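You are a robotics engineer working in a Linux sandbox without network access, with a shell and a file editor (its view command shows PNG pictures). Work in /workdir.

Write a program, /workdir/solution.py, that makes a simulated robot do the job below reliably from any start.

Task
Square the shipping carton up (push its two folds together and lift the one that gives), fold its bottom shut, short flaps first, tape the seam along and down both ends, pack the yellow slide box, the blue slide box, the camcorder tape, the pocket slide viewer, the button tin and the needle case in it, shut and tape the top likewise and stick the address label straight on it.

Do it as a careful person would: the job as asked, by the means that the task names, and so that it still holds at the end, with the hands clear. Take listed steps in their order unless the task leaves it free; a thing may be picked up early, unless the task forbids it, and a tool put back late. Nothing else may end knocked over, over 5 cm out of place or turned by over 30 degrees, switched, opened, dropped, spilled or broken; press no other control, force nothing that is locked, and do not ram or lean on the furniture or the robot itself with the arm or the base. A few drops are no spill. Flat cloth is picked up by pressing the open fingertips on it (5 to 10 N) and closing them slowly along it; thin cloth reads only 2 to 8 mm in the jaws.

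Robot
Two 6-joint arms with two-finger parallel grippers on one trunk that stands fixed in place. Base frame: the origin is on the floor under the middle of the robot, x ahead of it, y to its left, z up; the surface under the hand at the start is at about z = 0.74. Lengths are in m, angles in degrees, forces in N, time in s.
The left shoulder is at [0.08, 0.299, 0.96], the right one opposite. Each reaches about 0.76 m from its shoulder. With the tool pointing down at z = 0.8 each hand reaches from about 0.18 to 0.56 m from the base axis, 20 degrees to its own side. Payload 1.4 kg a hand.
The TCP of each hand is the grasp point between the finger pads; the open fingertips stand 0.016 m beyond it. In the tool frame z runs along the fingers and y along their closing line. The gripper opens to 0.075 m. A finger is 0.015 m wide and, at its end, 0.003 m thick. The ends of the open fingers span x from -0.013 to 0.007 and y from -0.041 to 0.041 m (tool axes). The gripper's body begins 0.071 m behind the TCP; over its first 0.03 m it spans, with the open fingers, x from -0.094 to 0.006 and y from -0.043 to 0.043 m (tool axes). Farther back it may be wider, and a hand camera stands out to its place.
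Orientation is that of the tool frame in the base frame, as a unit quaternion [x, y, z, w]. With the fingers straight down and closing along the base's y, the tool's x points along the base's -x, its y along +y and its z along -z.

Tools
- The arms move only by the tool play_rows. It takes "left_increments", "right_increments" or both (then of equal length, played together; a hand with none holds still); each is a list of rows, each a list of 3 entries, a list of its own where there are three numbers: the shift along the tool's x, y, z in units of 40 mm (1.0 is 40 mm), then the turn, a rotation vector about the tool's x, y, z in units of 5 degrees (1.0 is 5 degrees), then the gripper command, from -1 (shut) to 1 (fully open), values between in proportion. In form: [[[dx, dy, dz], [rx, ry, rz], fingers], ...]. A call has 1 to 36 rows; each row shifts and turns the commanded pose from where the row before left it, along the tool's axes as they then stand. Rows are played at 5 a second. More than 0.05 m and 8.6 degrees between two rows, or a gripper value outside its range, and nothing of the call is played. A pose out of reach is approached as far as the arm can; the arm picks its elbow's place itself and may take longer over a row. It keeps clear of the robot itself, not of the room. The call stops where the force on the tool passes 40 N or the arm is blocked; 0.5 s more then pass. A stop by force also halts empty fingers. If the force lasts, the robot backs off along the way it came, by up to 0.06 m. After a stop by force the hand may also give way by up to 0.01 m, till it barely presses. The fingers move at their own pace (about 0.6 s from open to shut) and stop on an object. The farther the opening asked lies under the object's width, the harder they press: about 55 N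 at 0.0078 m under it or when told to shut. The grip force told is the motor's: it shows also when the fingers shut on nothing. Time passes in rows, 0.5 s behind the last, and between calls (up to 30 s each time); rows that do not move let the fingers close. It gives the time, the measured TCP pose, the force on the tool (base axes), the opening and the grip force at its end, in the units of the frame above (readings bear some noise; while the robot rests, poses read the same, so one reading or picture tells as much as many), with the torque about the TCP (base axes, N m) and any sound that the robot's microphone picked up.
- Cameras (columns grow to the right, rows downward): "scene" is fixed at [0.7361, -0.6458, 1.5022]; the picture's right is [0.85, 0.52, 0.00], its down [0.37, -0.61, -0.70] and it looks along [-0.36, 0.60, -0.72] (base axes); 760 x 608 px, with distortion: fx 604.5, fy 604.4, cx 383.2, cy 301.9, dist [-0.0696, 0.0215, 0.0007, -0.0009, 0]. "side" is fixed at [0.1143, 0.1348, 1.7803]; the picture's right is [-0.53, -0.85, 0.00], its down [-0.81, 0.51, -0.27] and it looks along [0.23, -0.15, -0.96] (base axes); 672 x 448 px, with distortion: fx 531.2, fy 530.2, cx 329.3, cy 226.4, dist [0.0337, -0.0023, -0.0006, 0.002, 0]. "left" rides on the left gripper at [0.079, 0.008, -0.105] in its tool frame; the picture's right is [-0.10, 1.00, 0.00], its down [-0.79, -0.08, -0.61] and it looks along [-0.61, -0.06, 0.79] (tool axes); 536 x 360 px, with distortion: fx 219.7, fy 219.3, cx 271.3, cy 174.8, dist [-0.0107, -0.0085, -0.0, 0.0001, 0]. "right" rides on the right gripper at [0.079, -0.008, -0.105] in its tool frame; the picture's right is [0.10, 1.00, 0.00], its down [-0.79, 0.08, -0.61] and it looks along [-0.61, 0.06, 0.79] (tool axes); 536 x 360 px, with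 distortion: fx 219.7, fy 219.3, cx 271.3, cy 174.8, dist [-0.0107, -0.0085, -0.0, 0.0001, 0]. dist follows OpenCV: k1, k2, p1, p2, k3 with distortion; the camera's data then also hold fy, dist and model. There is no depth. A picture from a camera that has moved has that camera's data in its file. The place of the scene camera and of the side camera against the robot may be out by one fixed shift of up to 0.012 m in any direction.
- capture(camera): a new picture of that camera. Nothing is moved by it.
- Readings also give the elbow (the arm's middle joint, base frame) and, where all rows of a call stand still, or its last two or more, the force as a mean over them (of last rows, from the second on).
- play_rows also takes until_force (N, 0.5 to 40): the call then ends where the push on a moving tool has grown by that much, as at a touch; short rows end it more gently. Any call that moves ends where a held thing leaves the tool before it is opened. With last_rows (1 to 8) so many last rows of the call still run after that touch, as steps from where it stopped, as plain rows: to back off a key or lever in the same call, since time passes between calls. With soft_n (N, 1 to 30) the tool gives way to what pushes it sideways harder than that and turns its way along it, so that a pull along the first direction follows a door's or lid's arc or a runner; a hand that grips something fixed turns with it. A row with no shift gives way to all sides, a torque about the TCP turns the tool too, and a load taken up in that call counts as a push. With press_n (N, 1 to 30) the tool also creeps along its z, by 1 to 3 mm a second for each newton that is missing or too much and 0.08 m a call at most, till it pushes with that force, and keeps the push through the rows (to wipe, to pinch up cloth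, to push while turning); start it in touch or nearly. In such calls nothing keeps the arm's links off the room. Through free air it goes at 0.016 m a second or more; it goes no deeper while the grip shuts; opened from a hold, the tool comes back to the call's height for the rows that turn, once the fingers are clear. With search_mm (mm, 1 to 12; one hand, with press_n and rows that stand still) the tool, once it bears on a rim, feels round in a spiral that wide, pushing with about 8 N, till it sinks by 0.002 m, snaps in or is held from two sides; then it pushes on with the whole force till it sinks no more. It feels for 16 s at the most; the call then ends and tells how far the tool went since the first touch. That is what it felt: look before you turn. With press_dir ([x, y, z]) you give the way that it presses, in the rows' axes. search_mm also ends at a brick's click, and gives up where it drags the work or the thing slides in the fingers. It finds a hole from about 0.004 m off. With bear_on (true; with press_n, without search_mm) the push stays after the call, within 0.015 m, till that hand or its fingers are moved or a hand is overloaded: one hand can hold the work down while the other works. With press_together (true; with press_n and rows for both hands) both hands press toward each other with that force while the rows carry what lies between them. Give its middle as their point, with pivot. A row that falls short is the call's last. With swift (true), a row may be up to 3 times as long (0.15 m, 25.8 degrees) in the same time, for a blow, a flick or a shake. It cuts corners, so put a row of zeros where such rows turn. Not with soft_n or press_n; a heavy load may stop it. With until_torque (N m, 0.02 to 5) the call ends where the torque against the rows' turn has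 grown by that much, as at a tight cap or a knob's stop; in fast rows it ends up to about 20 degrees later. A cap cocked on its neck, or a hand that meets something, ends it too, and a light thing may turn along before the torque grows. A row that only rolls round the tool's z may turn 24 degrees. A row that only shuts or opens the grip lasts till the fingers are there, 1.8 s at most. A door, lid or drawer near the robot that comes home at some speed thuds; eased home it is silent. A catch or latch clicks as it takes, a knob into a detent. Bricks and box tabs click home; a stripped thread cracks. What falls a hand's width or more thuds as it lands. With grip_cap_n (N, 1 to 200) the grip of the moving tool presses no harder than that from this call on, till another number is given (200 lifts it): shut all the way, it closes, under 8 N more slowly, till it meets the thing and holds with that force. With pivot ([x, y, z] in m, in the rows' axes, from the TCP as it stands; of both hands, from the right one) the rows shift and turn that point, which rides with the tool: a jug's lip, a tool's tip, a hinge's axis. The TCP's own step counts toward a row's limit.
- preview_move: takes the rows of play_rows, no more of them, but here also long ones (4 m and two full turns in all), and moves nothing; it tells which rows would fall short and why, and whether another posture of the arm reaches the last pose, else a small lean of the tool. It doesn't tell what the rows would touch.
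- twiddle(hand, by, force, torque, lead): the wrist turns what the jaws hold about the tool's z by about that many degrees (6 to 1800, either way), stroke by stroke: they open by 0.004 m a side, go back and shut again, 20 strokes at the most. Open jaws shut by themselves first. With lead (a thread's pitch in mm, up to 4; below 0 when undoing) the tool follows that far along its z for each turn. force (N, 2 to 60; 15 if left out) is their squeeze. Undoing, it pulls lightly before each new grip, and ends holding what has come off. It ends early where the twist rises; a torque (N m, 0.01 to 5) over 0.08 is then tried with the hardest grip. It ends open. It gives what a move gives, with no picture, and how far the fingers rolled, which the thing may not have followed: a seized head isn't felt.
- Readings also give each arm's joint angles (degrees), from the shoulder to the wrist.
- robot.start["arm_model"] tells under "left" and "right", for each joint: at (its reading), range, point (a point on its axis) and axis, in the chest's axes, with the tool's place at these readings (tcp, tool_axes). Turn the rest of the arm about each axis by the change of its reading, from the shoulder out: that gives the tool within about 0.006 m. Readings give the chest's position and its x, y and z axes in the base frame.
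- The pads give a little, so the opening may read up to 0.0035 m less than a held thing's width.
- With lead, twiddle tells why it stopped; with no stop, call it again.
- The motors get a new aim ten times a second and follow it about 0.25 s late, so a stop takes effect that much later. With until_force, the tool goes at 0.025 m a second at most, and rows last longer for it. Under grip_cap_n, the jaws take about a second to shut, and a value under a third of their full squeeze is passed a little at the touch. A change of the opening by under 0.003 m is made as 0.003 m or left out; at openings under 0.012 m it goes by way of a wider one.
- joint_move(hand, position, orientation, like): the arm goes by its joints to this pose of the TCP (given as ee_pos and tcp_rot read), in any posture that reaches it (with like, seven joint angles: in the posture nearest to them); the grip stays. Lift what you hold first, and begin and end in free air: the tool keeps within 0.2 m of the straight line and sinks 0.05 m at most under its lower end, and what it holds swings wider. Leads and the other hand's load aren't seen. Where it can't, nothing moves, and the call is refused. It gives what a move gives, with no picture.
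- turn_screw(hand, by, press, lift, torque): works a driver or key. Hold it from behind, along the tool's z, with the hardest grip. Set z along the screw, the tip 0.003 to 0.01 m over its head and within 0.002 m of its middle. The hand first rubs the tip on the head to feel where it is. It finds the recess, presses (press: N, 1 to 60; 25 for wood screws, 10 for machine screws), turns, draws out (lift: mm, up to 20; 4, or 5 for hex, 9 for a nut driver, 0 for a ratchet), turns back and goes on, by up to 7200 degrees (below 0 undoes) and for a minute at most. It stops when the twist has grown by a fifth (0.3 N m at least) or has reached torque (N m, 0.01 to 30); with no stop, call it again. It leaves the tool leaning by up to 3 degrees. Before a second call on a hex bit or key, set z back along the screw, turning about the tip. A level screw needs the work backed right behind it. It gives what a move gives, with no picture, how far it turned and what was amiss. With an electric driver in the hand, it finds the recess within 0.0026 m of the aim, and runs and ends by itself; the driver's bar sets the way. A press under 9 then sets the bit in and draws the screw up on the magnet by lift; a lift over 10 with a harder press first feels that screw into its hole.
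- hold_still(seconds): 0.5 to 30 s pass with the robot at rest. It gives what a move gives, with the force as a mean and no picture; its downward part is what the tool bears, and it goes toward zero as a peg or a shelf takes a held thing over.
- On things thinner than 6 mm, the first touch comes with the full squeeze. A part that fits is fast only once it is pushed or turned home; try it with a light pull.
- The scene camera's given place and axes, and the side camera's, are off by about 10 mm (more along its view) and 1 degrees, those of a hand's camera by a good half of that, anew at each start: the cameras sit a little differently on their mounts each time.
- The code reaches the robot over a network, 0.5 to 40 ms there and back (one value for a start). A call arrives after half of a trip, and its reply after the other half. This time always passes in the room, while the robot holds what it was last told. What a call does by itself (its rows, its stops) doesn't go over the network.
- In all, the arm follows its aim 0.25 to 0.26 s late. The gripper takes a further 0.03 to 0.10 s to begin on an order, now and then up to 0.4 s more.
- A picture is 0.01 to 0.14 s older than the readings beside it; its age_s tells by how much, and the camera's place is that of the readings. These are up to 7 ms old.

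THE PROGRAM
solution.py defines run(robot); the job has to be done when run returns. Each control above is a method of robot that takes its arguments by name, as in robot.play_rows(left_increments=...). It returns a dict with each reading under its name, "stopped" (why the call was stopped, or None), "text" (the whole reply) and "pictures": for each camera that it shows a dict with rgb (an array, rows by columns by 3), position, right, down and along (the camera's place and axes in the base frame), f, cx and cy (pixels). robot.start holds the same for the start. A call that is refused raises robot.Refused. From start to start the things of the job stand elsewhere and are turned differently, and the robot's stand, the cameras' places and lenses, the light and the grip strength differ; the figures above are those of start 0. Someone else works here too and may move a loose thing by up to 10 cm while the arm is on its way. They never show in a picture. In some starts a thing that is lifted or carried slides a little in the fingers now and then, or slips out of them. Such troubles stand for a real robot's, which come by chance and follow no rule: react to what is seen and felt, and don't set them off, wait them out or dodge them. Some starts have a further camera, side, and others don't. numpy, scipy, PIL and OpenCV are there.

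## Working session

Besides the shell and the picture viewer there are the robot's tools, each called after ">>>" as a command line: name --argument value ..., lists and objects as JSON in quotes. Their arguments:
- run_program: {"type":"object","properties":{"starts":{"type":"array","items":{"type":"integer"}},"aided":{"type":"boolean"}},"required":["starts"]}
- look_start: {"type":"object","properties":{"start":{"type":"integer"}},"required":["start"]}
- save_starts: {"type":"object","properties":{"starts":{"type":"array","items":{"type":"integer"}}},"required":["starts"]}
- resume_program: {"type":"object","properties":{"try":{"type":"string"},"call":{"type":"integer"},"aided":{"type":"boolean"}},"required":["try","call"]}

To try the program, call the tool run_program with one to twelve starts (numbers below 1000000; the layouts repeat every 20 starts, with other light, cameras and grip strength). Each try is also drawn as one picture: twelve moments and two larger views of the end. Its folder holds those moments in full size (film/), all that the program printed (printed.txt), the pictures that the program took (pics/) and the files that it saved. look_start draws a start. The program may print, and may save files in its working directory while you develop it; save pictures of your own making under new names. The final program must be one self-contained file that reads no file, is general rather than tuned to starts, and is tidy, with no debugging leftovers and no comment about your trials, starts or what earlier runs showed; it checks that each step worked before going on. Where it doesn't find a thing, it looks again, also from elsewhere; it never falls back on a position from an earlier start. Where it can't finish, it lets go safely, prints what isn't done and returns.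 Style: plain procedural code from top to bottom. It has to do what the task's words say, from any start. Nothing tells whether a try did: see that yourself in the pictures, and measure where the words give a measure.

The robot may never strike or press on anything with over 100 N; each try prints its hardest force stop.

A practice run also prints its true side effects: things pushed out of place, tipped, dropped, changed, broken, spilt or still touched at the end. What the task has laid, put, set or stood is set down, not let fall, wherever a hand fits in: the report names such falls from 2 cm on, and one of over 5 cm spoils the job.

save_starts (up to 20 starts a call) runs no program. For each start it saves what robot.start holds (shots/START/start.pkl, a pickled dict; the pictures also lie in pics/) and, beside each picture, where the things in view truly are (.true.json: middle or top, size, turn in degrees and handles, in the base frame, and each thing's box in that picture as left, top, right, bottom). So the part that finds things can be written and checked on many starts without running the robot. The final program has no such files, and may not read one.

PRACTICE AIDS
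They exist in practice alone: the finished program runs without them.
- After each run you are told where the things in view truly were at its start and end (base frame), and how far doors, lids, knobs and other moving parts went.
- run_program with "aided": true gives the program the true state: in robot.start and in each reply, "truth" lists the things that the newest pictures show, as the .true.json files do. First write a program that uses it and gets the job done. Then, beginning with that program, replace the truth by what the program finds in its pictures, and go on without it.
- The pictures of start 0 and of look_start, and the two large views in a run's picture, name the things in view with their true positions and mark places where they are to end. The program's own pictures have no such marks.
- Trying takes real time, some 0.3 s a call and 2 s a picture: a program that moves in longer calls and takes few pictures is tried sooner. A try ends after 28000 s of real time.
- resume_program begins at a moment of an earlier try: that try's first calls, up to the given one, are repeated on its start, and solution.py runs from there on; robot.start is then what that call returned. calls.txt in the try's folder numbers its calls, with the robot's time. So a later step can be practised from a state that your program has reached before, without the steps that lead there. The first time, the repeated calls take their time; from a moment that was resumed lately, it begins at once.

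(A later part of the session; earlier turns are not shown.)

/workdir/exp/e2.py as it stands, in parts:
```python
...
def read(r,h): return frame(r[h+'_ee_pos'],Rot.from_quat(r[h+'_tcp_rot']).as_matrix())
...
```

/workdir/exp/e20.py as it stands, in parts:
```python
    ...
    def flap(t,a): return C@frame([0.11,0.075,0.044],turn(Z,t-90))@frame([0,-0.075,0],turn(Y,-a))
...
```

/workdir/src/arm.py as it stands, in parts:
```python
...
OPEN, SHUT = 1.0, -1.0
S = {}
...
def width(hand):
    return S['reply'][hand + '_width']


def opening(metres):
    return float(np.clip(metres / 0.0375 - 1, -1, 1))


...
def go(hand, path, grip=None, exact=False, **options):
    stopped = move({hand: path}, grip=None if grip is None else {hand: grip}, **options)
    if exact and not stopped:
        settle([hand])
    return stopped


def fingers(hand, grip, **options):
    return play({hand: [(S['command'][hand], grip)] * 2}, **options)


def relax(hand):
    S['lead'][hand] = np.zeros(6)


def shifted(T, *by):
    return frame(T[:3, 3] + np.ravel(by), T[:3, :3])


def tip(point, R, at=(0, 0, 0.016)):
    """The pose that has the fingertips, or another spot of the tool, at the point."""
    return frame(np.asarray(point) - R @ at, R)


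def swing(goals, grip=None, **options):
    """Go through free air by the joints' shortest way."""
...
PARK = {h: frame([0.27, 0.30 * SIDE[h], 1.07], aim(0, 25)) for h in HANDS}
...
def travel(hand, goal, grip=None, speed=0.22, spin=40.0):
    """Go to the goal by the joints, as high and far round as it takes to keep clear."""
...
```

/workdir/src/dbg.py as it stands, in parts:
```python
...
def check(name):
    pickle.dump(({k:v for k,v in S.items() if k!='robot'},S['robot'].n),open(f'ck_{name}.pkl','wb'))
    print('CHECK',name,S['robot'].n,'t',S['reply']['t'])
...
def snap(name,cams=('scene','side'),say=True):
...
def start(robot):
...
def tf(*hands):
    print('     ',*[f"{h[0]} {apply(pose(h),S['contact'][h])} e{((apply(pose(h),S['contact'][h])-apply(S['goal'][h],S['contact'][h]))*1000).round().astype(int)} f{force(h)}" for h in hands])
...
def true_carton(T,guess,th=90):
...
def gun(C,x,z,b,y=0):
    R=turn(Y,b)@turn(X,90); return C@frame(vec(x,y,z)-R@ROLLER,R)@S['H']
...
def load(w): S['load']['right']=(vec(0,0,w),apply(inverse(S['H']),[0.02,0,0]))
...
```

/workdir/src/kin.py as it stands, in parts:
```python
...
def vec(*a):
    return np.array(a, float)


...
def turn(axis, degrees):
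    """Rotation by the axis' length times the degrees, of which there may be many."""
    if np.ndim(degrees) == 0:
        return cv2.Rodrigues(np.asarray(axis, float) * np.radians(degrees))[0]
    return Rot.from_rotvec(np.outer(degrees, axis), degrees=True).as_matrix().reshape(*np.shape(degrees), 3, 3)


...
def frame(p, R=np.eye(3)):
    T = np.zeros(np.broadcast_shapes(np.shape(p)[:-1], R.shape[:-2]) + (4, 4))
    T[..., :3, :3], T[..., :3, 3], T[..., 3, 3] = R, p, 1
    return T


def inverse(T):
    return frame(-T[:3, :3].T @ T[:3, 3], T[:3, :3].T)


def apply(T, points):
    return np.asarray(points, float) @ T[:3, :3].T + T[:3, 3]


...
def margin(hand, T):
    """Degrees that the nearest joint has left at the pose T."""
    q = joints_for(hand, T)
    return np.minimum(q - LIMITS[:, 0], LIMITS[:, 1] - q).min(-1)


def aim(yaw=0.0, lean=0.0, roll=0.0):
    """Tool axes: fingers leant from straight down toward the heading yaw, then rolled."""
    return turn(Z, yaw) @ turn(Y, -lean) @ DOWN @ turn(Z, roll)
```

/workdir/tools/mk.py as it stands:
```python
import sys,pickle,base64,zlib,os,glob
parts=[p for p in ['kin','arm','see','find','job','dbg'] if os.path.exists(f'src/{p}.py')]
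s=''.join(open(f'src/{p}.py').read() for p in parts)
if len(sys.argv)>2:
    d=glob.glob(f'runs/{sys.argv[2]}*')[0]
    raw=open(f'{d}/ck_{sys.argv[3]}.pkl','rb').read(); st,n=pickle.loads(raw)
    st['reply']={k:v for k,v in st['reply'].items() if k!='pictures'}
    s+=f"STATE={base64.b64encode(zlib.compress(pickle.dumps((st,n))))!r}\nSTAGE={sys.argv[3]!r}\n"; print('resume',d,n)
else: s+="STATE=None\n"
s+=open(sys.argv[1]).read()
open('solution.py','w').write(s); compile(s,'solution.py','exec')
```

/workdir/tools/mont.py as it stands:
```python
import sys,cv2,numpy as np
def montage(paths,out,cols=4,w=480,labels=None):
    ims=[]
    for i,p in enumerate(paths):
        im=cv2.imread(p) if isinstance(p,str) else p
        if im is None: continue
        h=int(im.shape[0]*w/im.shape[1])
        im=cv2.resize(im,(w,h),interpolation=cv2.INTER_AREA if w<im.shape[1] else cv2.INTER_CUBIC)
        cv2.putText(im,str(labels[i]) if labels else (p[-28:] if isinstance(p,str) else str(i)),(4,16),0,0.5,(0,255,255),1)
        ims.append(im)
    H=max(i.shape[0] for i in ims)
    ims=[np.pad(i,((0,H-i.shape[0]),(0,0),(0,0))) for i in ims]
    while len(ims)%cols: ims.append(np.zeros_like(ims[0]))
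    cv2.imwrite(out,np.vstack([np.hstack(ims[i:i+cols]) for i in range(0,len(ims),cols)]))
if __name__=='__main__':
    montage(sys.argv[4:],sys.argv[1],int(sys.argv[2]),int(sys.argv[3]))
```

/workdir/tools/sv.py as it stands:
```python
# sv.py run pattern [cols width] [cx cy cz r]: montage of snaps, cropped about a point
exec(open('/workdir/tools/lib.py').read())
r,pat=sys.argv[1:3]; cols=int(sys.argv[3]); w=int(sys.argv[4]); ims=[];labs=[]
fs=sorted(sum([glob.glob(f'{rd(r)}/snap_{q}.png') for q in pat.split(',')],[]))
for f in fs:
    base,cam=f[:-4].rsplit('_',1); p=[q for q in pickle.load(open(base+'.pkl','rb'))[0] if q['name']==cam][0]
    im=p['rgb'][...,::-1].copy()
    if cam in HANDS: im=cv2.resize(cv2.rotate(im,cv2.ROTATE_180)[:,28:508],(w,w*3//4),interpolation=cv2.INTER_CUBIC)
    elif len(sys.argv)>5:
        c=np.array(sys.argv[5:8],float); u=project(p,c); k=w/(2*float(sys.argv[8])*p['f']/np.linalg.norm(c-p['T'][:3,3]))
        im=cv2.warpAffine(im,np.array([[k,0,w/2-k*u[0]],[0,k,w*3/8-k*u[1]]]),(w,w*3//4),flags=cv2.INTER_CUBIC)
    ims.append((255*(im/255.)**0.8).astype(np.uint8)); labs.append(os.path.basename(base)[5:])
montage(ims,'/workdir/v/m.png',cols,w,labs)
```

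```bash
cd /workdir && cat > exp/e33.py <<'EOF'
def ls(name,cams=('scene','side')):
    T=snap(name,cams,say=False); print(name,[(n,{k:v for k,v in t.items() if k not in('name','box','size')}) for n,t in T.items() if 'label' in n]); tf('right'); return T
def run(robot):
    st=start(robot); L='left'; R='right'
    C,th=S['C']; RC=C[:3,:3]
    LB=frame([0.421,-0.457,0.824]); H=frame([-0.052,0,0.0],aim(0,55,90))
    if st=='letgo':
        travel(L,PARK[L])
        relax(R); go(R,[gun(C,0.02,0.1,105),gun(C,0.25,0.1,105)])
        G=frame([0.30,-0.30,0.790],turn(Z,70)); go(R,[shifted(G@S['H'],0,0,0.1),G@S['H']],speed=0.1); load(0); go(R,shifted(G@S['H'],0,0,-0.012),speed=0.04); fingers(R,opening(0.05)); go(R,shifted(G@S['H'],0,0,0.1))
        S['solids']['gun']=(G,(0.155,0.065,0.025)); S['solids']['feeder']=(frame([0.44,-0.457,0.78]),(0.075,0.05,0.045))
        S['contact'][R]=vec(0,0,0.016); ls('down'); check('gundown'); st='gundown'
    if st=='gundown':
        travel(R,shifted(LB@H,-0.02,0,0.06),grip=opening(0.04)); go(R,shifted(LB@H,-0.02,0,0.004),exact=True); ls('pre',('scene','side',R))
        go(R,shifted(LB@H,0,0,0.006),speed=0.04,exact=True); ls('at',('scene',R))
        fingers(R,SHUT); ls('shut',('scene','side',R)); print(width(R)); check('pinch')
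    for d in ([-0.002,0,0.02],[-0.004,0,0.04],[-0.006,0,0.07],[-0.006,0,0.12],[-0.006,0,0.17]):
        go(R,shifted(LB@H,d),speed=0.04); ls('up%d'%(d[2]*1000),('scene',R))
    check('up')
EOF
python3 tools/mk.py exp/e33.py 051 letgo
```

```text
resume runs/051_start14 358
```

>>> resume_program --try "051_start14" --call 358 --aided true

```text
start 14: the program ran to its end; ended at 366 s after 38 calls; force stops 0; side effects: keep label is still touched; picture: runs/054_start14/film.png
truly, at the start (base frame, m): shipping carton middle [0.313, 0.042, 0.751], turned -90.0 degrees; yellow slide box middle [0.533, 0.291, 0.762], turned 116.0 degrees; shipping carton inside top [0.271, 0.042, 0.827], turned -90.0 degrees; blue slide box middle [0.485, 0.381, 0.764], turned 169.0 degrees; camcorder tape middle [0.336, 0.228, 0.758], turned 0.0 degrees; pocket slide viewer middle [0.231, 0.227, 0.766], turned -90.0 degrees; button tin middle [0.268, 0.307, 0.762], turned -74.0 degrees; needle case middle [0.345, 0.374, 0.759], turned 103.0 degrees; address label middle [0.421, -0.457, 0.824], turned -90.0 degrees; shipping carton back bottom flap middle [0.227, -0.108, 0.76], turned to 0.0 degrees (shut 90.0, open 0.0); shipping carton back wall middle [0.314, -0.107, 0.76], turned to 178.0 degrees (shut 90.0, open 0.0); shipping carton front bottom flap middle [0.226, 0.042, 0.751], turned to 0.0 degrees (shut 90.0, open 0.0); packing board middle [0.343, -0.062, 0.744], turned -90.0 degrees; shipping carton left bottom flap middle [0.23, 0.077, 0.757], turned to 0.0 degrees (shut 90.0, open 0.0); shipping carton left wall middle [0.312, 0.078, 0.757], turned to 2.0 degrees (shut 90.0, open 0.0); shipping carton right bottom flap middle [0.232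, -0.143, 0.753], turned to -0.0 degrees (shut 90.0, open 0.0)
truly, at the end (base frame, m): shipping carton middle [0.289, -0.063, 0.873], turned -83.0 degrees; yellow slide box middle [0.534, 0.291, 0.762], turned 115.0 degrees; shipping carton inside top [0.366, -0.053, 0.914], turned -83.0 degrees; blue slide box middle [0.485, 0.381, 0.764], turned 169.0 degrees; camcorder tape middle [0.336, 0.228, 0.758], turned 0.0 degrees; pocket slide viewer middle [0.231, 0.227, 0.766], turned -90.0 degrees; button tin middle [0.268, 0.307, 0.762], turned -74.0 degrees; needle case middle [0.345, 0.374, 0.759], turned 103.0 degrees; address label middle [0.4, -0.46, 0.942], turned -91.0 degrees; label feeder middle [0.447, -0.457, 0.786], turned -90.0 degrees; red tape gun middle [0.304, -0.303, 0.778], turned 69.0 degrees; shipping carton left wall middle [0.353, 0.057, 0.872], turned to 89.3 degrees (shut 90.0, open 0.0); shipping carton right wall middle [0.379, -0.165, 0.872], turned to 89.3 degrees (shut 90.0, open 0.0); shipping carton left bottom flap middle [0.357, 0.019, 0.916], turned to 90.0 degrees (shut 90.0, open 0.0); shipping carton right bottom flap middle [0.375, -0.127, 0.916], turned to 90.0 degrees (shut 90.0, open 0.0); shipping carton right top flap middle [0.378, -0.165, 0.79], turned to 1.2 degrees (shut 90.0, open 0.0)
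truly, parts that move: shipping carton back bottom flap turns from 90 (shut) to 0 (open) degrees: 0 at the start, 0 to 90.3 on the way, 90.3 at the end; shipping carton back wall turns from 90 (shut) to 0 (open) degrees: 178 at the start, 90.7 to 178 on the way, 90.7 at the end; shipping carton front bottom flap turns from 90 (shut) to 0 (open) degrees: 0 at the start, 0 to 90.3 on the way, 90.3 at the end; shipping carton left bottom flap turns from 90 (shut) to 0 (open) degrees: 0 at the start, 0 to 90 on the way, 90 at the end; shipping carton left wall turns from 90 (shut) to 0 (open) degrees: 2 at the start, 2 to 89.3 on the way, 89.3 at the end; shipping carton right bottom flap turns from 90 (shut) to 0 (open) degrees: -0 at the start, -0 to 90 on the way, 90 at the end; shipping carton right wall turns from 90 (shut) to 0 (open) degrees: 89.3 at the start, 89.3 to 89.3 on the way, 89.3 at the end; shipping carton left top flap turns from 90 (shut) to 0 (open) degrees: -0.6 at the start, -0.6 to -0.6 on the way, -0.6 at the end
': [0.447, -0.457, 0.786], 'yaw': -90.0, 'tilt': 0, 'foot_top_z': [0.749, 0.824]})]
      r [ 0.312 -0.349  0.884] e[ 4 -3  5] f[-0.4  0.1  0.5]
CHECK gundown 366 t 349.6
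pre [('address label', {'centre': [0.421, -0.457, 0.824], 'yaw': -90.0, 'tilt': 0, 'foot_top_z': [0.823, 0.825]}), ('label feeder', {'centre': [0.447, -0.457, 0.786], 'yaw': -90.0, 'tilt': 0, 'foot_top_z': [0.749, 0.824]})]
      r [ 0.363 -0.456  0.818] e[ 1  1 -1] f[-2.5 -0.4  1.2]
at [('address label', {'centre': [0.421, -0.457, 0.824], 'yaw': -90.0, 'tilt': 0, 'foot_top_z': [0.823, 0.825]}), ('label feeder', {'centre': [0.447, -0.457, 0.786], 'yaw': -90.0, 'tilt': 0, 'foot_top_z': [0.749, 0.824]})]
      r [ 0.382 -0.456  0.821] e[0 1 0] f[ 0.5 -0.2 -1.2]
shut [('address label', {'centre': [0.423, -0.457, 0.834], 'yaw': -90.0, 'tilt': 0, 'foot_top_z': [0.824, 0.843]}), ('label feeder', {'centre': [0.447, -0.457, 0.786], 'yaw': -90.0, 'tilt': 0, 'foot_top_z': [0.749, 0.824]})]
      r [ 0.386 -0.457  0.838] e[ 4  0 18] f[ 6.6 -0.2 -8. ]
0.0
CHECK pinch 381 t 357.9
up20 [('address label', {'centre': [0.42, -0.456, 0.834], 'yaw': -90.0, 'tilt': 0, 'foot_top_z': [0.824, 0.845]}), ('label feeder', {'centre': [0.447, -0.457, 0.786], 'yaw': -90.0, 'tilt': 0, 'foot_top_z': [0.749, 0.824]})]
      r [ 0.383 -0.454  0.84 ] e[3 3 5] f[-1.5 -0.5 -1.5]
up40 [('address label', {'centre': [0.412, -0.453, 0.84], 'yaw': -90.0, 'tilt': 15, 'foot_top_z': [0.824, 0.857]}), ('label feeder', {'centre': [0.447, -0.457, 0.786], 'yaw': -90.0, 'tilt': 0, 'foot_top_z': [0.749, 0.824]})]
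      r [ 0.376 -0.452  0.852] e[-2  5 -3] f[-1.2 -0.6 -0.5]
up70 [('address label', {'centre': [0.406, -0.453, 0.854], 'yaw': -90.0, 'tilt': 33, 'foot_top_z': [0.824, 0.885]}), ('label feeder', {'centre': [0.447, -0.457, 0.786], 'yaw': -90.0, 'tilt': 0, 'foot_top_z': [0.749, 0.824]})]
      r [ 0.375 -0.452  0.88 ] e[-1  5 -5] f[-2.9 -0.5  0.4]
up120 [('address label', {'centre': [0.4, -0.457, 0.894], 'yaw': -90.0, 'tilt': 45, 'foot_top_z': [0.855, 0.932]}), ('label feeder', {'centre': [0.447, -0.457, 0.786], 'yaw': -90.0, 'tilt': 0, 'foot_top_z': [0.749, 0.824]})]
      r [ 0.376 -0.455  0.927] e[ 0  2 -8] f[-2.3 -0.2 -0. ]
up170 [('address label', {'centre': [0.4, -0.46, 0.942], 'yaw': -91.0, 'tilt': 45, 'foot_top_z': [0.903, 0.98]}), ('label feeder', {'centre': [0.447, -0.457, 0.786], 'yaw': -90.0, 'tilt': 0, 'foot_top_z': [0.749, 0.824]})]
      r [ 0.376 -0.458  0.975] e[  0  -1 -10] f[-1.3  0.  -0.4]
CHECK up 396 t 365.9
```

```bash
cd /workdir && python3 tools/sv.py 054 '*pre_*,*_at_*,*shut_*,*up40*,*up120*' 4 440 0.40 -0.457 0.86 0.14
```

```text
(no output)
```

View /workdir/v/m.png

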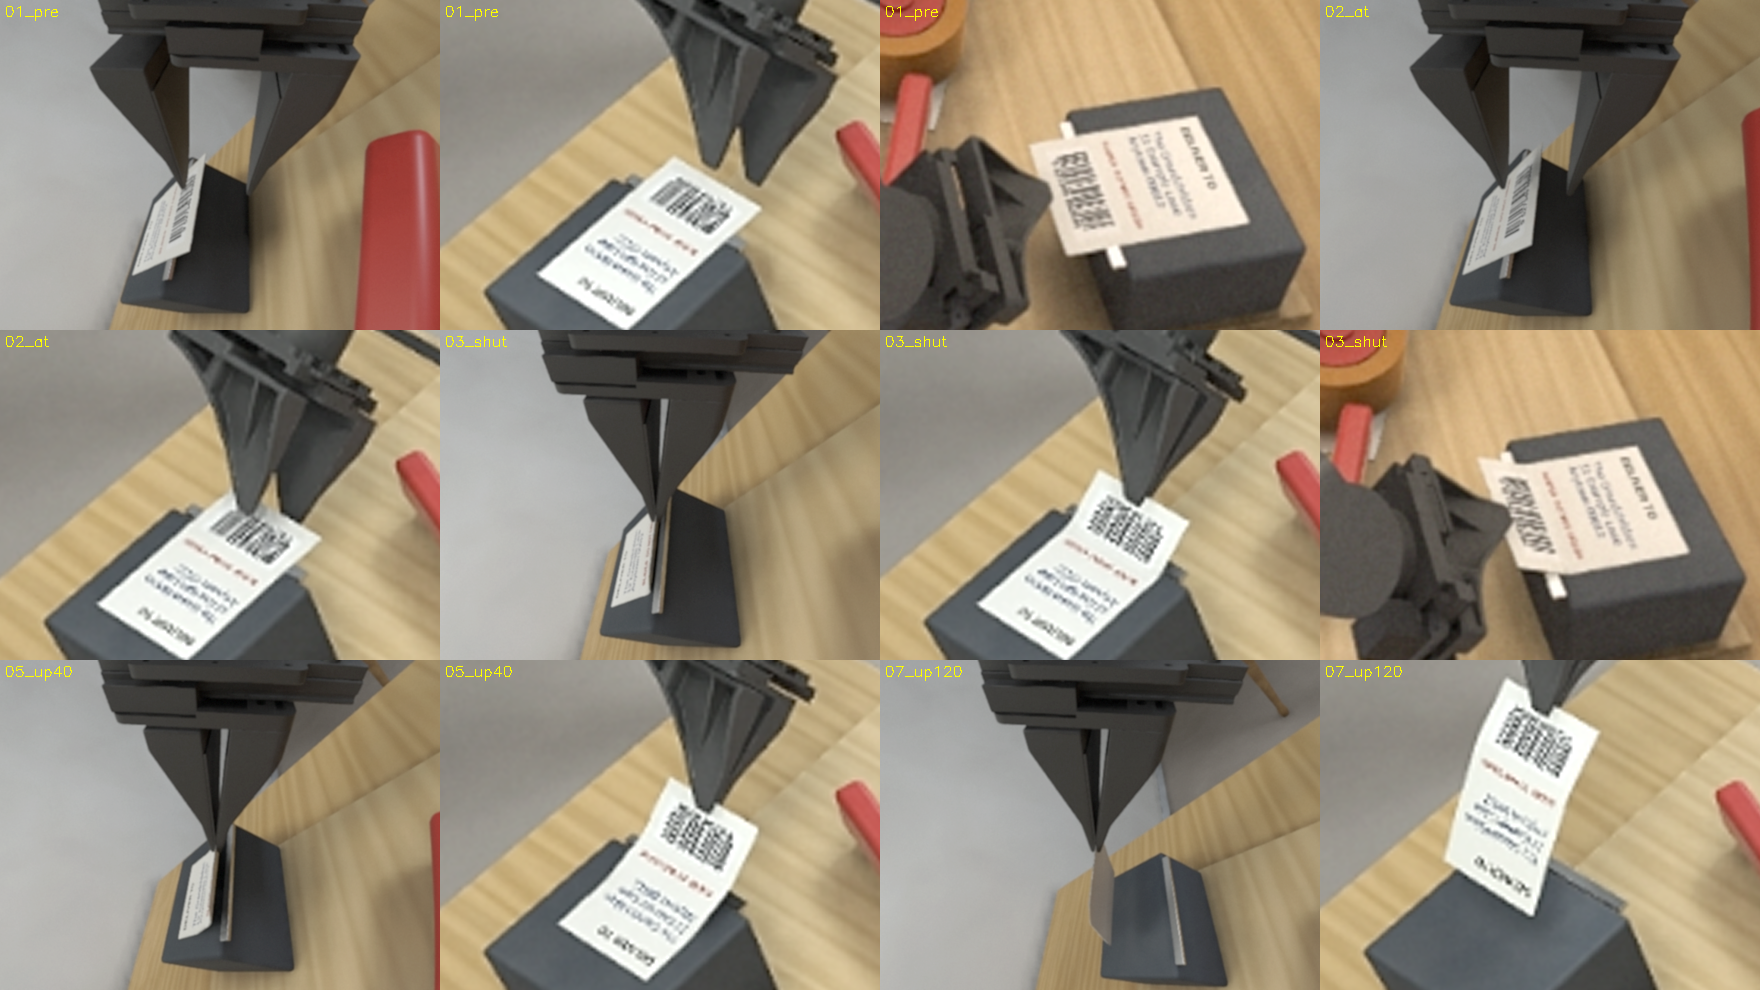

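```bash
cd /workdir
cat > exp/e34.py <<'EOF'
def ls(name,cams=('scene','side')):
    T=snap(name,cams,say=False); t=T.get('address label'); C=S['C'][0]
    print(name,t and ((apply(inverse(C),t['centre'])*1000).round(),t['yaw'],t['tilt'],t['foot_top_z']),T.get('shipping carton',{}).get('centre')); tf('right'); return T
def run(robot):
    st=start(robot); L='left'; R='right'
    C,th=S['C']=true_carton(snap('c'),S['C'][0]); RC=C[:3,:3]
    def P(x,z,l=55): return C@tip([x,0.037,0.0495+z],aim(180,l,90))
    print([[int(margin(R,P(0.07,z,l))) for l in (45,55,65,75)] for z in (0.08,0.04,0)])
    swing({R:P(0.07,0.11)},speed=0.12); go(R,P(0.07,0.085),exact=True); ls('over',('scene','side',R))
    for x,z in ((0.07,0.07),(0.073,0.055),(0.08,0.035),(0.088,0.015),(0.09,0.006)):
        go(R,P(x,z),speed=0.04); ls('z%d'%(z*1000),('scene',R))
    check('laid')
    fingers(R,opening(0.012)); ls('open',('scene',R))
    for x,z in ((0.105,0.01),(0.12,0.012),(0.14,0.02),(0.16,0.04)):
        go(R,P(x,z),speed=0.04); ls('x%d'%(x*1000),('scene',R))
    check('out')
    go(R,P(0.1,0.08,25),grip=SHUT)
    for x in (0.01,0.05,0.09):
        go(R,P(x,0.03,25)); go(R,P(x,0,25),push={R:-5*Z},speed=0.05); go(R,P(x,0.04,25)); ls('p%d'%(x*1000),('scene',R))
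EOF
python3 tools/mk.py exp/e34.py 054 up
```

```text
resume runs/054_start14 396
```

>>> resume_program --try "054_start14" --call 396 --aided true

```text
start 14: the program ran to its end; ended at 396 s after 57 calls; force stops 0; side effects: none; picture: runs/055_start14/film.png
truly, at the start (base frame, m): shipping carton middle [0.313, 0.042, 0.751], turned -90.0 degrees; yellow slide box middle [0.533, 0.291, 0.762], turned 116.0 degrees; shipping carton inside top [0.271, 0.042, 0.827], turned -90.0 degrees; blue slide box middle [0.485, 0.381, 0.764], turned 169.0 degrees; camcorder tape middle [0.336, 0.228, 0.758], turned 0.0 degrees; pocket slide viewer middle [0.231, 0.227, 0.766], turned -90.0 degrees; button tin middle [0.268, 0.307, 0.762], turned -74.0 degrees; needle case middle [0.345, 0.374, 0.759], turned 103.0 degrees; address label middle [0.421, -0.457, 0.824], turned -90.0 degrees; shipping carton back bottom flap middle [0.227, -0.108, 0.76], turned to 0.0 degrees (shut 90.0, open 0.0); shipping carton back wall middle [0.314, -0.107, 0.76], turned to 178.0 degrees (shut 90.0, open 0.0); shipping carton front bottom flap middle [0.226, 0.042, 0.751], turned to 0.0 degrees (shut 90.0, open 0.0); packing board middle [0.343, -0.062, 0.744], turned -90.0 degrees; shipping carton left bottom flap middle [0.23, 0.077, 0.757], turned to 0.0 degrees (shut 90.0, open 0.0); shipping carton left wall middle [0.312, 0.078, 0.757], turned to 2.0 degrees (shut 90.0, open 0.0); shipping carton right bottom flap middle [0.232, -0.143, 0.753], turned to -0.0 degrees (shut 90.0, open 0.0)
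truly, at the end (base frame, m): shipping carton middle [0.328, -0.079, 0.873], turned -99.0 degrees; yellow slide box middle [0.534, 0.291, 0.762], turned 115.0 degrees; shipping carton inside top [0.405, -0.091, 0.914], turned -99.0 degrees; blue slide box middle [0.485, 0.381, 0.764], turned 169.0 degrees; camcorder tape middle [0.336, 0.228, 0.758], turned 0.0 degrees; pocket slide viewer middle [0.231, 0.227, 0.766], turned -90.0 degrees; button tin middle [0.268, 0.307, 0.762], turned -74.0 degrees; needle case middle [0.345, 0.374, 0.759], turned 103.0 degrees; address label middle [0.429, -0.146, 0.921], turned -9.0 degrees; shipping carton right bottom flap middle [0.394, -0.165, 0.916], turned to 90.0 degrees (shut 90.0, open 0.0); shipping carton back bottom flap middle [0.443, -0.098, 0.919], turned to 90.3 degrees (shut 90.0, open 0.0); shipping carton front bottom flap middle [0.367, -0.085, 0.92], turned to 90.3 degrees (shut 90.0, open 0.0); shipping carton right wall middle [0.387, -0.202, 0.872], turned to 89.3 degrees (shut 90.0, open 0.0); shipping carton back wall middle [0.48, -0.104, 0.871], turned to 90.7 degrees (shut 90.0, open 0.0); shipping carton left bottom flap middle [0.416, -0.019, 0.916], turned to 90.0 degrees (shut 90.0, open 0.0); shipping carton right top flap middle [0.386, -0.201, 0.79], turned to 1.2 degrees (shut 90.0, open 0.0)
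truly, parts that move: shipping carton back bottom flap turns from 90 (shut) to 0 (open) degrees: 0 at the start, 0 to 90.3 on the way, 90.3 at the end; shipping carton back wall turns from 90 (shut) to 0 (open) degrees: 178 at the start, 90.7 to 178 on the way, 90.7 at the end; shipping carton front bottom flap turns from 90 (shut) to 0 (open) degrees: 0 at the start, 0 to 90.3 on the way, 90.3 at the end; shipping carton left bottom flap turns from 90 (shut) to 0 (open) degrees: 0 at the start, 0 to 90.1 on the way, 90 at the end; shipping carton left wall turns from 90 (shut) to 0 (open) degrees: 2 at the start, 2 to 89.3 on the way, 89.3 at the end; shipping carton right bottom flap turns from 90 (shut) to 0 (open) degrees: -0 at the start, -0 to 90 on the way, 90 at the end; shipping carton right wall turns from 90 (shut) to 0 (open) degrees: 89.3 at the start, 89.3 to 89.3 on the way, 89.3 at the end; shipping carton left top flap turns from 90 (shut) to 0 (open) degrees: -0.6 at the start, -0.6 to -0.6 on the way, -0.6 at the end
0 c [0.289, -0.063, 0.873] -83.0 91 lw=89 rw=89 lbf=90 rbf=90 rtf=1
    carton [ 0.365 -0.055  0.872] x [ 0.118 -0.993  0.003] z [0.011 0.004 1.   ] head -83.2 th 89 res 0.0024
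[[7, 8, 8, 2], [16, 17, 16, 9], [24, 25, 23, 14]]
over (array([ 43.,  33., 100.]), 6.0, 48, [0.932, 1.013]) [0.289, -0.063, 0.873]
      r [ 0.413 -0.119  1.007] e[1 0 1] f[-0.5 -0.   1.5]
z70 (array([44., 33., 91.]), 6.0, 49, [0.922, 1.004]) [0.289, -0.063, 0.873]
      r [ 0.413 -0.119  0.998] e[1 0 6] f[0.4 0.5 1. ]
z55 (array([39., 31., 85.]), 6.0, 40, [0.921, 0.992]) [0.289, -0.063, 0.873]
      r [ 0.413 -0.12   0.986] e[ 1  2 10] f[ 0.5 -0.4  1.3]
z35 (array([41., 32., 73.]), 6.0, 24, [0.921, 0.969]) [0.289, -0.063, 0.873]
      r [ 0.414 -0.129  0.963] e[2 1 6] f[ 0.5 -0.2  1.3]
z15 (array([46., 33., 64.]), 6.0, 7, [0.921, 0.951]) [0.289, -0.062, 0.873]
      r [ 0.415 -0.136  0.945] e[2 2 8] f[ 0.6 -0.5  1.1]
z6 (array([48., 32., 60.]), 6.0, 0, [0.921, 0.944]) [0.29, -0.063, 0.873]
      r [ 0.416 -0.137  0.938] e[ 3  2 11] f[ 0.4 -0.4  0.4]
CHECK laid 422 t 379.5
open (array([49., 32., 57.]), 6.0, 0, [0.921, 0.936]) [0.289, -0.063, 0.873]
      r [ 0.415 -0.138  0.935] e[2 2 8] f[ 0.8 -0.3  0.6]
x105 (array([64., 37., 60.]), 4.0, 0, [0.921, 0.943]) [0.297, -0.074, 0.873]
      r [ 0.419 -0.151  0.941] e[ 4  3 10] f[-0.  -1.4  1. ]
x120 (array([78., 45., 61.]), -4.0, 0, [0.921, 0.946]) [0.313, -0.074, 0.873]
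      r [ 0.422 -0.166  0.943] e[ 5  3 10] f[ 0.1 -1.5  0.9]
x140 (array([101.,  47.,  66.]), -9.0, 5, [0.924, 0.952]) [0.323, -0.085, 0.881]
      r [ 0.424 -0.186  0.95 ] e[4 3 9] f[-0.  -1.7  1.2]
x160 (array([99., 53., 50.]), -9.0, 0, [0.921, 0.922]) [0.329, -0.079, 0.873]
      r [ 0.448 -0.21   0.961] e[26 -1  0] f[-0.1 -0.7  0.2]
CHECK out 437 t 385.4
p10 (array([98., 52., 49.]), -9.0, 0, [0.921, 0.922]) [0.328, -0.079, 0.873]
      r [ 0.406 -0.061  0.962] e[ 1 -1  1] f[-0.6  0.2  1.9]
p50 (array([98., 52., 49.]), -9.0, 0, [0.921, 0.922]) [0.328, -0.079, 0.873]
      r [ 0.412 -0.102  0.964] e[ 3 -2  3] f[-0.3 -0.2  3.5]
p90 (array([98., 52., 49.]), -9.0, 0, [0.921, 0.922]) [0.328, -0.079, 0.873]
      r [ 0.416 -0.14   0.966] e[ 3 -1  5] f[-0.1 -0.1  3.1]
```

```bash
cd /workdir
grep -h -A1 -E "^[0-9]+ (p|r)" runs/038*/printed.txt | cut -c1-220 | head -30; cat exp/e22.py | head -30; grep -h -E "^[0-9]+ " runs/040*/printed.txt | cut -c1-160| head -20; ls -la --time-style=full-iso runs/003_start*/printed.txt; ls --time-style=full-iso -la runs/003_start0 | head
```

```text
5 r75 [0.324, -0.094, 0.873] -55.0 90 rbf=0 lbf=33 rw=89 fbf=1 bbf=0 lw=89 bw=90 rtf=0
6 p90 [0.323, -0.094, 0.873] -55.0 90 lbf=101 rbf=0 lw=88 bbf=0 fbf=1 rw=88 bw=91 ltf=1
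      l [0.355 0.003 0.913] e[ 1  3 -7] f[ 0.3 -0.1 -7.2] r [ 0.437 -0.148  0.974] e[ 2 -5 -2] f[-1.8 -0.8  5.9]
7 r90 [0.323, -0.094, 0.873] -55.0 90 rbf=0 lbf=52 rw=88 lw=88 fbf=1 bbf=0 bw=91 rtf=0
    carton [ 0.387 -0.051  0.873] x [ 0.571 -0.821  0.004] z [-0.002  0.003  1.   ] head -55.2 th 89 res 0.0019
8 p115 [0.319, -0.092, 0.873] -54.0 90 lbf=140 rbf=-1 lw=88 rw=88 ltf=1 bw=92 fbf=1 bbf=0
      l [0.34  0.016 0.881] e[-12  13 -15] f[-0.3  1.5 -5.9] r [ 0.435 -0.145  0.974] e[ 1 -2 -2] f[ 0.1 -3.4  5.9]
9 r115 [0.32, -0.094, 0.874] -54.0 90 rbf=0 lbf=74 rw=87 lw=87 bbf=0 fbf=1 bw=92 rtf=0
    carton [ 0.383 -0.051  0.874] x [ 0.59  -0.807  0.007] z [-0.002  0.006  1.   ] head -53.8 th 88 res 0.0017
10 p140 [0.316, -0.093, 0.874] -53.0 90 lbf=157 lw=87 rbf=-1 ltf=1 rw=87 bw=92 fbf=1 bbf=0
      l [0.331 0.026 0.867] e[-13  12  -7] f[-1.   2.9 -3.8] r [ 0.434 -0.144  0.975] e[-1 -2 -1] f[ 1.5 -5.1  5.5]
11 r140 [0.32, -0.098, 0.874] -53.0 90 rbf=0 lbf=101 rw=87 lw=87 bbf=0 fbf=1 bw=92 rtf=0
    carton [ 0.384 -0.055  0.874] x [ 0.595 -0.804  0.008] z [-0.003  0.008  1.   ] head -53.5 th 87 res 0.0021
def run(robot):
    st=start(robot); L='left'; R='right'
    C,th=S['C']; Q=S['goal'][R][:3,:3]
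    H=C@frame([-0.07,0.075,0.105],aim(0,45,0))
    go(L,H,exact=True,speed=0.08); fingers(L,SHUT)
    def fold(top,wait=0,name=''):
        go(R,tip(spot(C,R,25,0.01),Q))
        for a in (60,90,top):
            f=4*normal(C,R,a); move({R:tip(spot(C,R,a,0.004,0.057),Q),L:H},push={R:f,L:f*[-1,-1,0]},speed=0.07,least=2)
        if wait: S['reply']=S['robot'].hold_still(seconds=wait)
        snap(name+'top',['side'])
        move({R:[tip(spot(C,R,a,0.006),Q) for a in(90,50,20)],L:H},speed=0.1); snap(name+'rest',['side'])
    def pull(to):
        go(R,[tip(spot(C,R,a,o,r),Q) for a,o,r in((50,0.01,0.095),(95,0,0.09),(100,0,0.06),(70,-0.01,0.055),(to,-0.012,0.06))],speed=0.08); snap('pulled',['side']); tf(R)
        go(R,[tip(spot(C,R,to,-0.012,0.095),Q),tip(spot(C,R,25,0.01,0.09),Q)],speed=0.08); snap('prest',['side'])
    fold(125,0,'again'); fold(125,28,'hold')
    go(R,shifted(S['goal'][R],0,0,0.03)); Q=C[:3,:3]@aim(90,12,-70)
    pull(40); fold(110); pull(20); fold(110)
0 againtop [0.315, -0.104, 0.874] -55.0 90 rbf=127 rw=87 bbf=1 lbf=86 bw=92 fbf=1 rtf=0
1 againrest [0.318, -0.107, 0.874] -55.0 90 rbf=67 bbf=1 lbf=86 rw=89 bw=90 fbf=1 lw=89
2 holdtop [0.317, -0.106, 0.874] -55.0 90 rbf=127 rw=88 bbf=1 lbf=86 bw=92 fbf=1 rtf=0
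3 holdrest [0.318, -0.108, 0.874] -55.0 90 bbf=1 rbf=77 lbf=86 rw=89 bw=90 fbf=1 lw=89
4 pulled [0.316, -0.105, 0.874] -55.0 90 rbf=77 bbf=1 lbf=86 fbf=1 rw=87 bw=92 lw=87
5 prest [0.316, -0.104, 0.874] -55.0 90 bbf=1 lbf=86 rbf=77 bw=92 fbf=1 lw=87 rw=87
6 top [0.316, -0.104, 0.874] -55.0 90 rbf=111 bbf=1 rw=87 lbf=86 fbf=1 bw=92 rtf=0
7 rest [0.316, -0.104, 0.874] -55.0 90 bbf=1 rbf=81 lbf=86 bw=92 rw=87 fbf=1 lw=87
8 pulled [0.333, -0.12, 0.876] -54.0 89 rbf=36 bbf=0 lbf=86 fbf=0 bw=87 rw=92 lw=92
9 prest [0.325, -0.115, 0.874] -55.0 90 bbf=0 rbf=60 lbf=86 bw=87 fbf=0 lw=92 rw=92
10 top [0.32, -0.111, 0.874] -55.0 90 rbf=112 bbf=0 rw=90 lbf=86 fbf=0 bw=89 rtf=0
11 rest [0.319, -0.109, 0.874] -55.0 90 bbf=0 rbf=75 lbf=86 bw=90 rw=89 fbf=0 lw=89
-rw-r--r-- 1 agent agent 428 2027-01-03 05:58:04.224291223 +0000 runs/003_start0/printed.txt
-rw-r--r-- 1 agent agent 302 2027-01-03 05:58:14.920290743 +0000 runs/003_start1/printed.txt
-rw-r--r-- 1 agent agent 302 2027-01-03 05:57:54.492291660 +0000 runs/003_start5/printed.txt
total 54924
drwxr-xr-x  4 agent agent     4096 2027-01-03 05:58:14.040290782 +0000 .
drwxr-xr-x 58 agent agent     4096 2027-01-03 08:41:07.067851887 +0000 ..
-rw-r--r--  1 agent agent     5818 1970-01-01 00:00:00.000000000 +0000 calls.txt
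-rw-r--r--  1 agent agent 54812489 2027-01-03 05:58:04.224291223 +0000 data.pkl
drwxr-xr-x  2 agent agent     4096 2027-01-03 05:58:13.964290786 +0000 film
-rw-r--r--  1 agent agent  1383523 1970-01-01 00:00:00.000000000 +0000 film.png
drwxr-xr-x  2 agent agent    12288 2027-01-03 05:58:03.481327989 +0000 pics
-rw-r--r--  1 agent agent      428 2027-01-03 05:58:04.224291223 +0000 printed.txt
-rw-r--r--  1 agent agent     5287 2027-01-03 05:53:45.298701046 +0000 solution.py
```

```bash
cd /workdir
cat > /tmp/s1.py <<'EOF'
exec(open('/workdir/tools/lib.py').read())
def G(s,a): return frame([0,s*0.075,0.048],turn(X,s*a))@frame([-0.092,0,0.052],aim(0,55))
sets={'Rback45':('right',[frame([0.05,0.075,z],aim(180,45)) for z in(0.105,0.15)]),
'Rback60':('right',[frame([0.05,0.075,z],aim(180,60)) for z in(0.105,0.15)]),
'Gf42':('left',[G(-1,a) for a in(0,42)]),'Gf68':('left',[G(-1,68),G(-1,68)@frame([0,0,-0.05])]),'Gb':('left',[G(1,a) for a in(0,42,68)]+[G(1,a)@frame([0,0,-0.05]) for a in (0,68)]),
'iron':('right',[tip([-0.058,0.018,z],aim(180,40,180),[-0.007,0,0.016]) for z in(0.04,0.085)]),
'ironup':('right',[tip([-0.058,0.018,z],aim(180,40,180),[-0.007,0,0.016]) for z in(0.135,)])}
print(list(sets))
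for yc in(-0.115,-0.03,0.045):
  for xc in(0.30,0.34,0.38,0.42):
    print(yc,xc,' | '.join('%d: '%hd+' '.join('%3d'%min(margin(h,frame([xc,yc,zc],turn(Z,hd))@np.array(P)).min() for zc in(0.873,0.799)) for h,P in sets.values()) for hd in(-55,-70,-85,-100)))
EOF
python3 /tmp/s1.py
```

```text
['Rback45', 'Rback60', 'Gf42', 'Gf68', 'Gb', 'iron', 'ironup']
-0.115 0.3 -55: -21 -35  26  12  23  16   5 | -70:  -5 -13  31  17   6  26  17 | -85:  10   8  28  10  -4   8   8 | -100:  24  29  23 -33   0 -10 -10
-0.115 0.34 -55: -39 -50  32  19  22  11   0 | -70: -12 -22  35  15   6  24  13 | -85:   6   5  26   9   0  11  11 | -100:  22  29  12 -53   7  -7  -7
-0.115 0.38 -55: -38 -49  39  27  21   4  -6 | -70: -30 -39  36  13   7  19   8 | -85:   0   0  25  -6   5  13  13 | -100:  19  29  -1 -54  14  -5  -5
-0.115 0.42 -55: -37 -48  47  27  20  -3 -16 | -70: -29 -38  34  12  10  13   2 | -85: -14 -11  24 -33  10  15  15 | -100:  14  25 -23 -55  -6  -3  -3
-0.03 0.3 -55: -18 -27  13   9   7  23  12 | -70:   5   6  17  10 -19   9   9 | -85:  23  30  20 -10 -32  -8  -8 | -100:  37  37   4 -36  -4 -26 -26
-0.03 0.34 -55: -29 -38  20  18   5  17   6 | -70:  -4  -4  21  10 -15  14  14 | -85:  17  28  23 -18 -15  -4  -4 | -100:  34  36  -4 -51   5 -22 -22
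-0.03 0.38 -55: -29 -38  27  16   5   9  -2 | -70: -19 -23  27  10  -9  17  15 | -85:  10  21  23 -28  -4  -1  -1 | -100:  30  35 -14 -61   5 -18 -18
-0.03 0.42 -55: -28 -38  32  15   5  -2 -22 | -70: -19 -23  27  10  -2  19   7 | -85:  -9  11  17 -47   4   1   1 | -100:  24  34 -29 -61 -13 -15 -15
0.045 0.3 -55: -19 -23   8  10 -18  17  15 | -70:  10  21  10  -2 -108  -1  -1 | -85:  30  35  13 -22 -102 -18 -18 | -100:  44  46  -9 -38  -1 -35 -35
0.045 0.34 -55: -20 -25  13  10 -21  18   6 | -70: -10   9  14  -6 -84   3   3 | -85:  23  34   8 -28 -21 -14 -14 | -100:  40  43 -15 -50  -1 -31 -31
0.045 0.38 -55: -20 -26  17  10 -19   7 -10 | -70: -10  -8  21 -10 -31   7   7 | -85:  13  32   3 -37  -3 -11 -11 | -100:  35  42 -23 -65  -9 -27 -27
0.045 0.42 -55: -21 -28  23  10 -12 -10 -15 | -70: -10  -9  23 -17 -12  10   3 | -85:  -6  23  -2 -53   6  -7  -7 | -100:  28  40 -35 -65 -25 -24 -24
```

```bash
cd /workdir && cat /tmp/g2.py; grep -n -B2 -A6 "STOP" runs/049*/printed.txt | cut -c1-250 | head -40; python3 tools/sv.py 049 '*parked*,*grip*' 3 560 0.30 -0.36 0.79 0.17
```

```text
exec(open('/workdir/tools/lib.py').read())
ROLLER=vec(0.141,-0.05,0)
def gun(C,x,z,b):
    R=turn(Y,b)@turn(X,90); return C@frame(vec(x,0,z)-R@ROLLER,R)
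GB=np.array([(x,-0.0176,0,0.021) for x in(-0.135,-0.105,-0.075,-0.045)]+[(0.038,0.01,0,0.055),(0.115,-0.035,0,0.03)])
A=aims(range(0,360,20),(0,15,30,45),range(0,360,30))
for zc in (0.873,0.799):
  for yc in (-0.2,-0.12,-0.05,0.03):
    row=[]
    for hd in (-110,-90,-70,-55,-40,-25):
        best=(-9,)
        for xc in (0.33,0.38,0.43):
            C=frame([xc,yc,zc],turn(Z,hd))
            TL=np.concatenate([tip(apply(C,[x,0.02,0.05]),A) for x in(-0.04,0.02,0.08)]); TL=TL[margin('left',TL)>6]
            if not len(TL): continue
            BL=balls('left',joints_for('left',TL),0); fl=room(BL,STAND)
            for ln in (-10,0,10,20):
              for b in (0,12,24,36):
                H=frame([-0.04,-0.0176,0],aim(0,ln,180)); G=[gun(C,-0.124,z,b) for z in(0.06,0.005)]; T=np.array([g@H for g in G]); m=margin('right',T).min()
                if m<5: continue
                f=fl.copy()
                for g,t in zip(G,T):
                    c,r=balls('right',joints_for('right',t),0.022); B=(np.r_[c,apply(g,GB[:,:3])],np.r_[r,GB[:,3]])
                    f=np.minimum(np.minimum(f,apart(BL,B)),room(B,STAND)+0.01)
                best=max(best,(round(f.max()*1000),xc,ln,b,round(m)))
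        row.append(f'{hd}:{best}')
    print(zc,yc,*row)
1-0 parked [0.296, -0.087, 0.873] -82.0 90 lbf=86 lw=89 fbf=40 bbf=49 bw=90
2-{'name': 'red tape gun', 'centre': [0.289, -0.344, 0.778], 'size': [0.307, 0.125, 0.058], 'yaw': 68.0, 'tilt': 0, 'foot_top_z': [0.749, 0.807], 'handles': [[0.27, -0.438, 0.778]]}
3:  STOP 287 stopped in row 1 (right hand): the force on the tool passed its limit at 40 N (the readings are from after the stop); the commanded pose is now the measured one
4-1 grip [0.296, -0.085, 0.873] -82.0 90 lbf=86 lw=89 fbf=40 bbf=49 bw=90
5-   gun [ -0.   6. -22.] roller [150.   8. -42.] ax [ 0.05 -0.21  0.98] F [ 0.4  0.4 -0.1] []
6-2 over [0.295, -0.085, 0.873] -82.0 90 lbf=86 lw=89 fbf=40 bbf=49 bw=90 ltf=0
7-   gun [18. -2. -5.] roller [194.   4.  16.] ax [ 0.01 -1.   -0.03] F [ 0.3 -1.2  0.7] []
8-    right [ 0.415 -0.33   1.06 ] err [-0.5 -0.2 -2. ] [-1.1 -2.   0.8] F [-1.0, 1.2, -5.5] w 0.0216
9-CHECK gun 300 t 306.3
```

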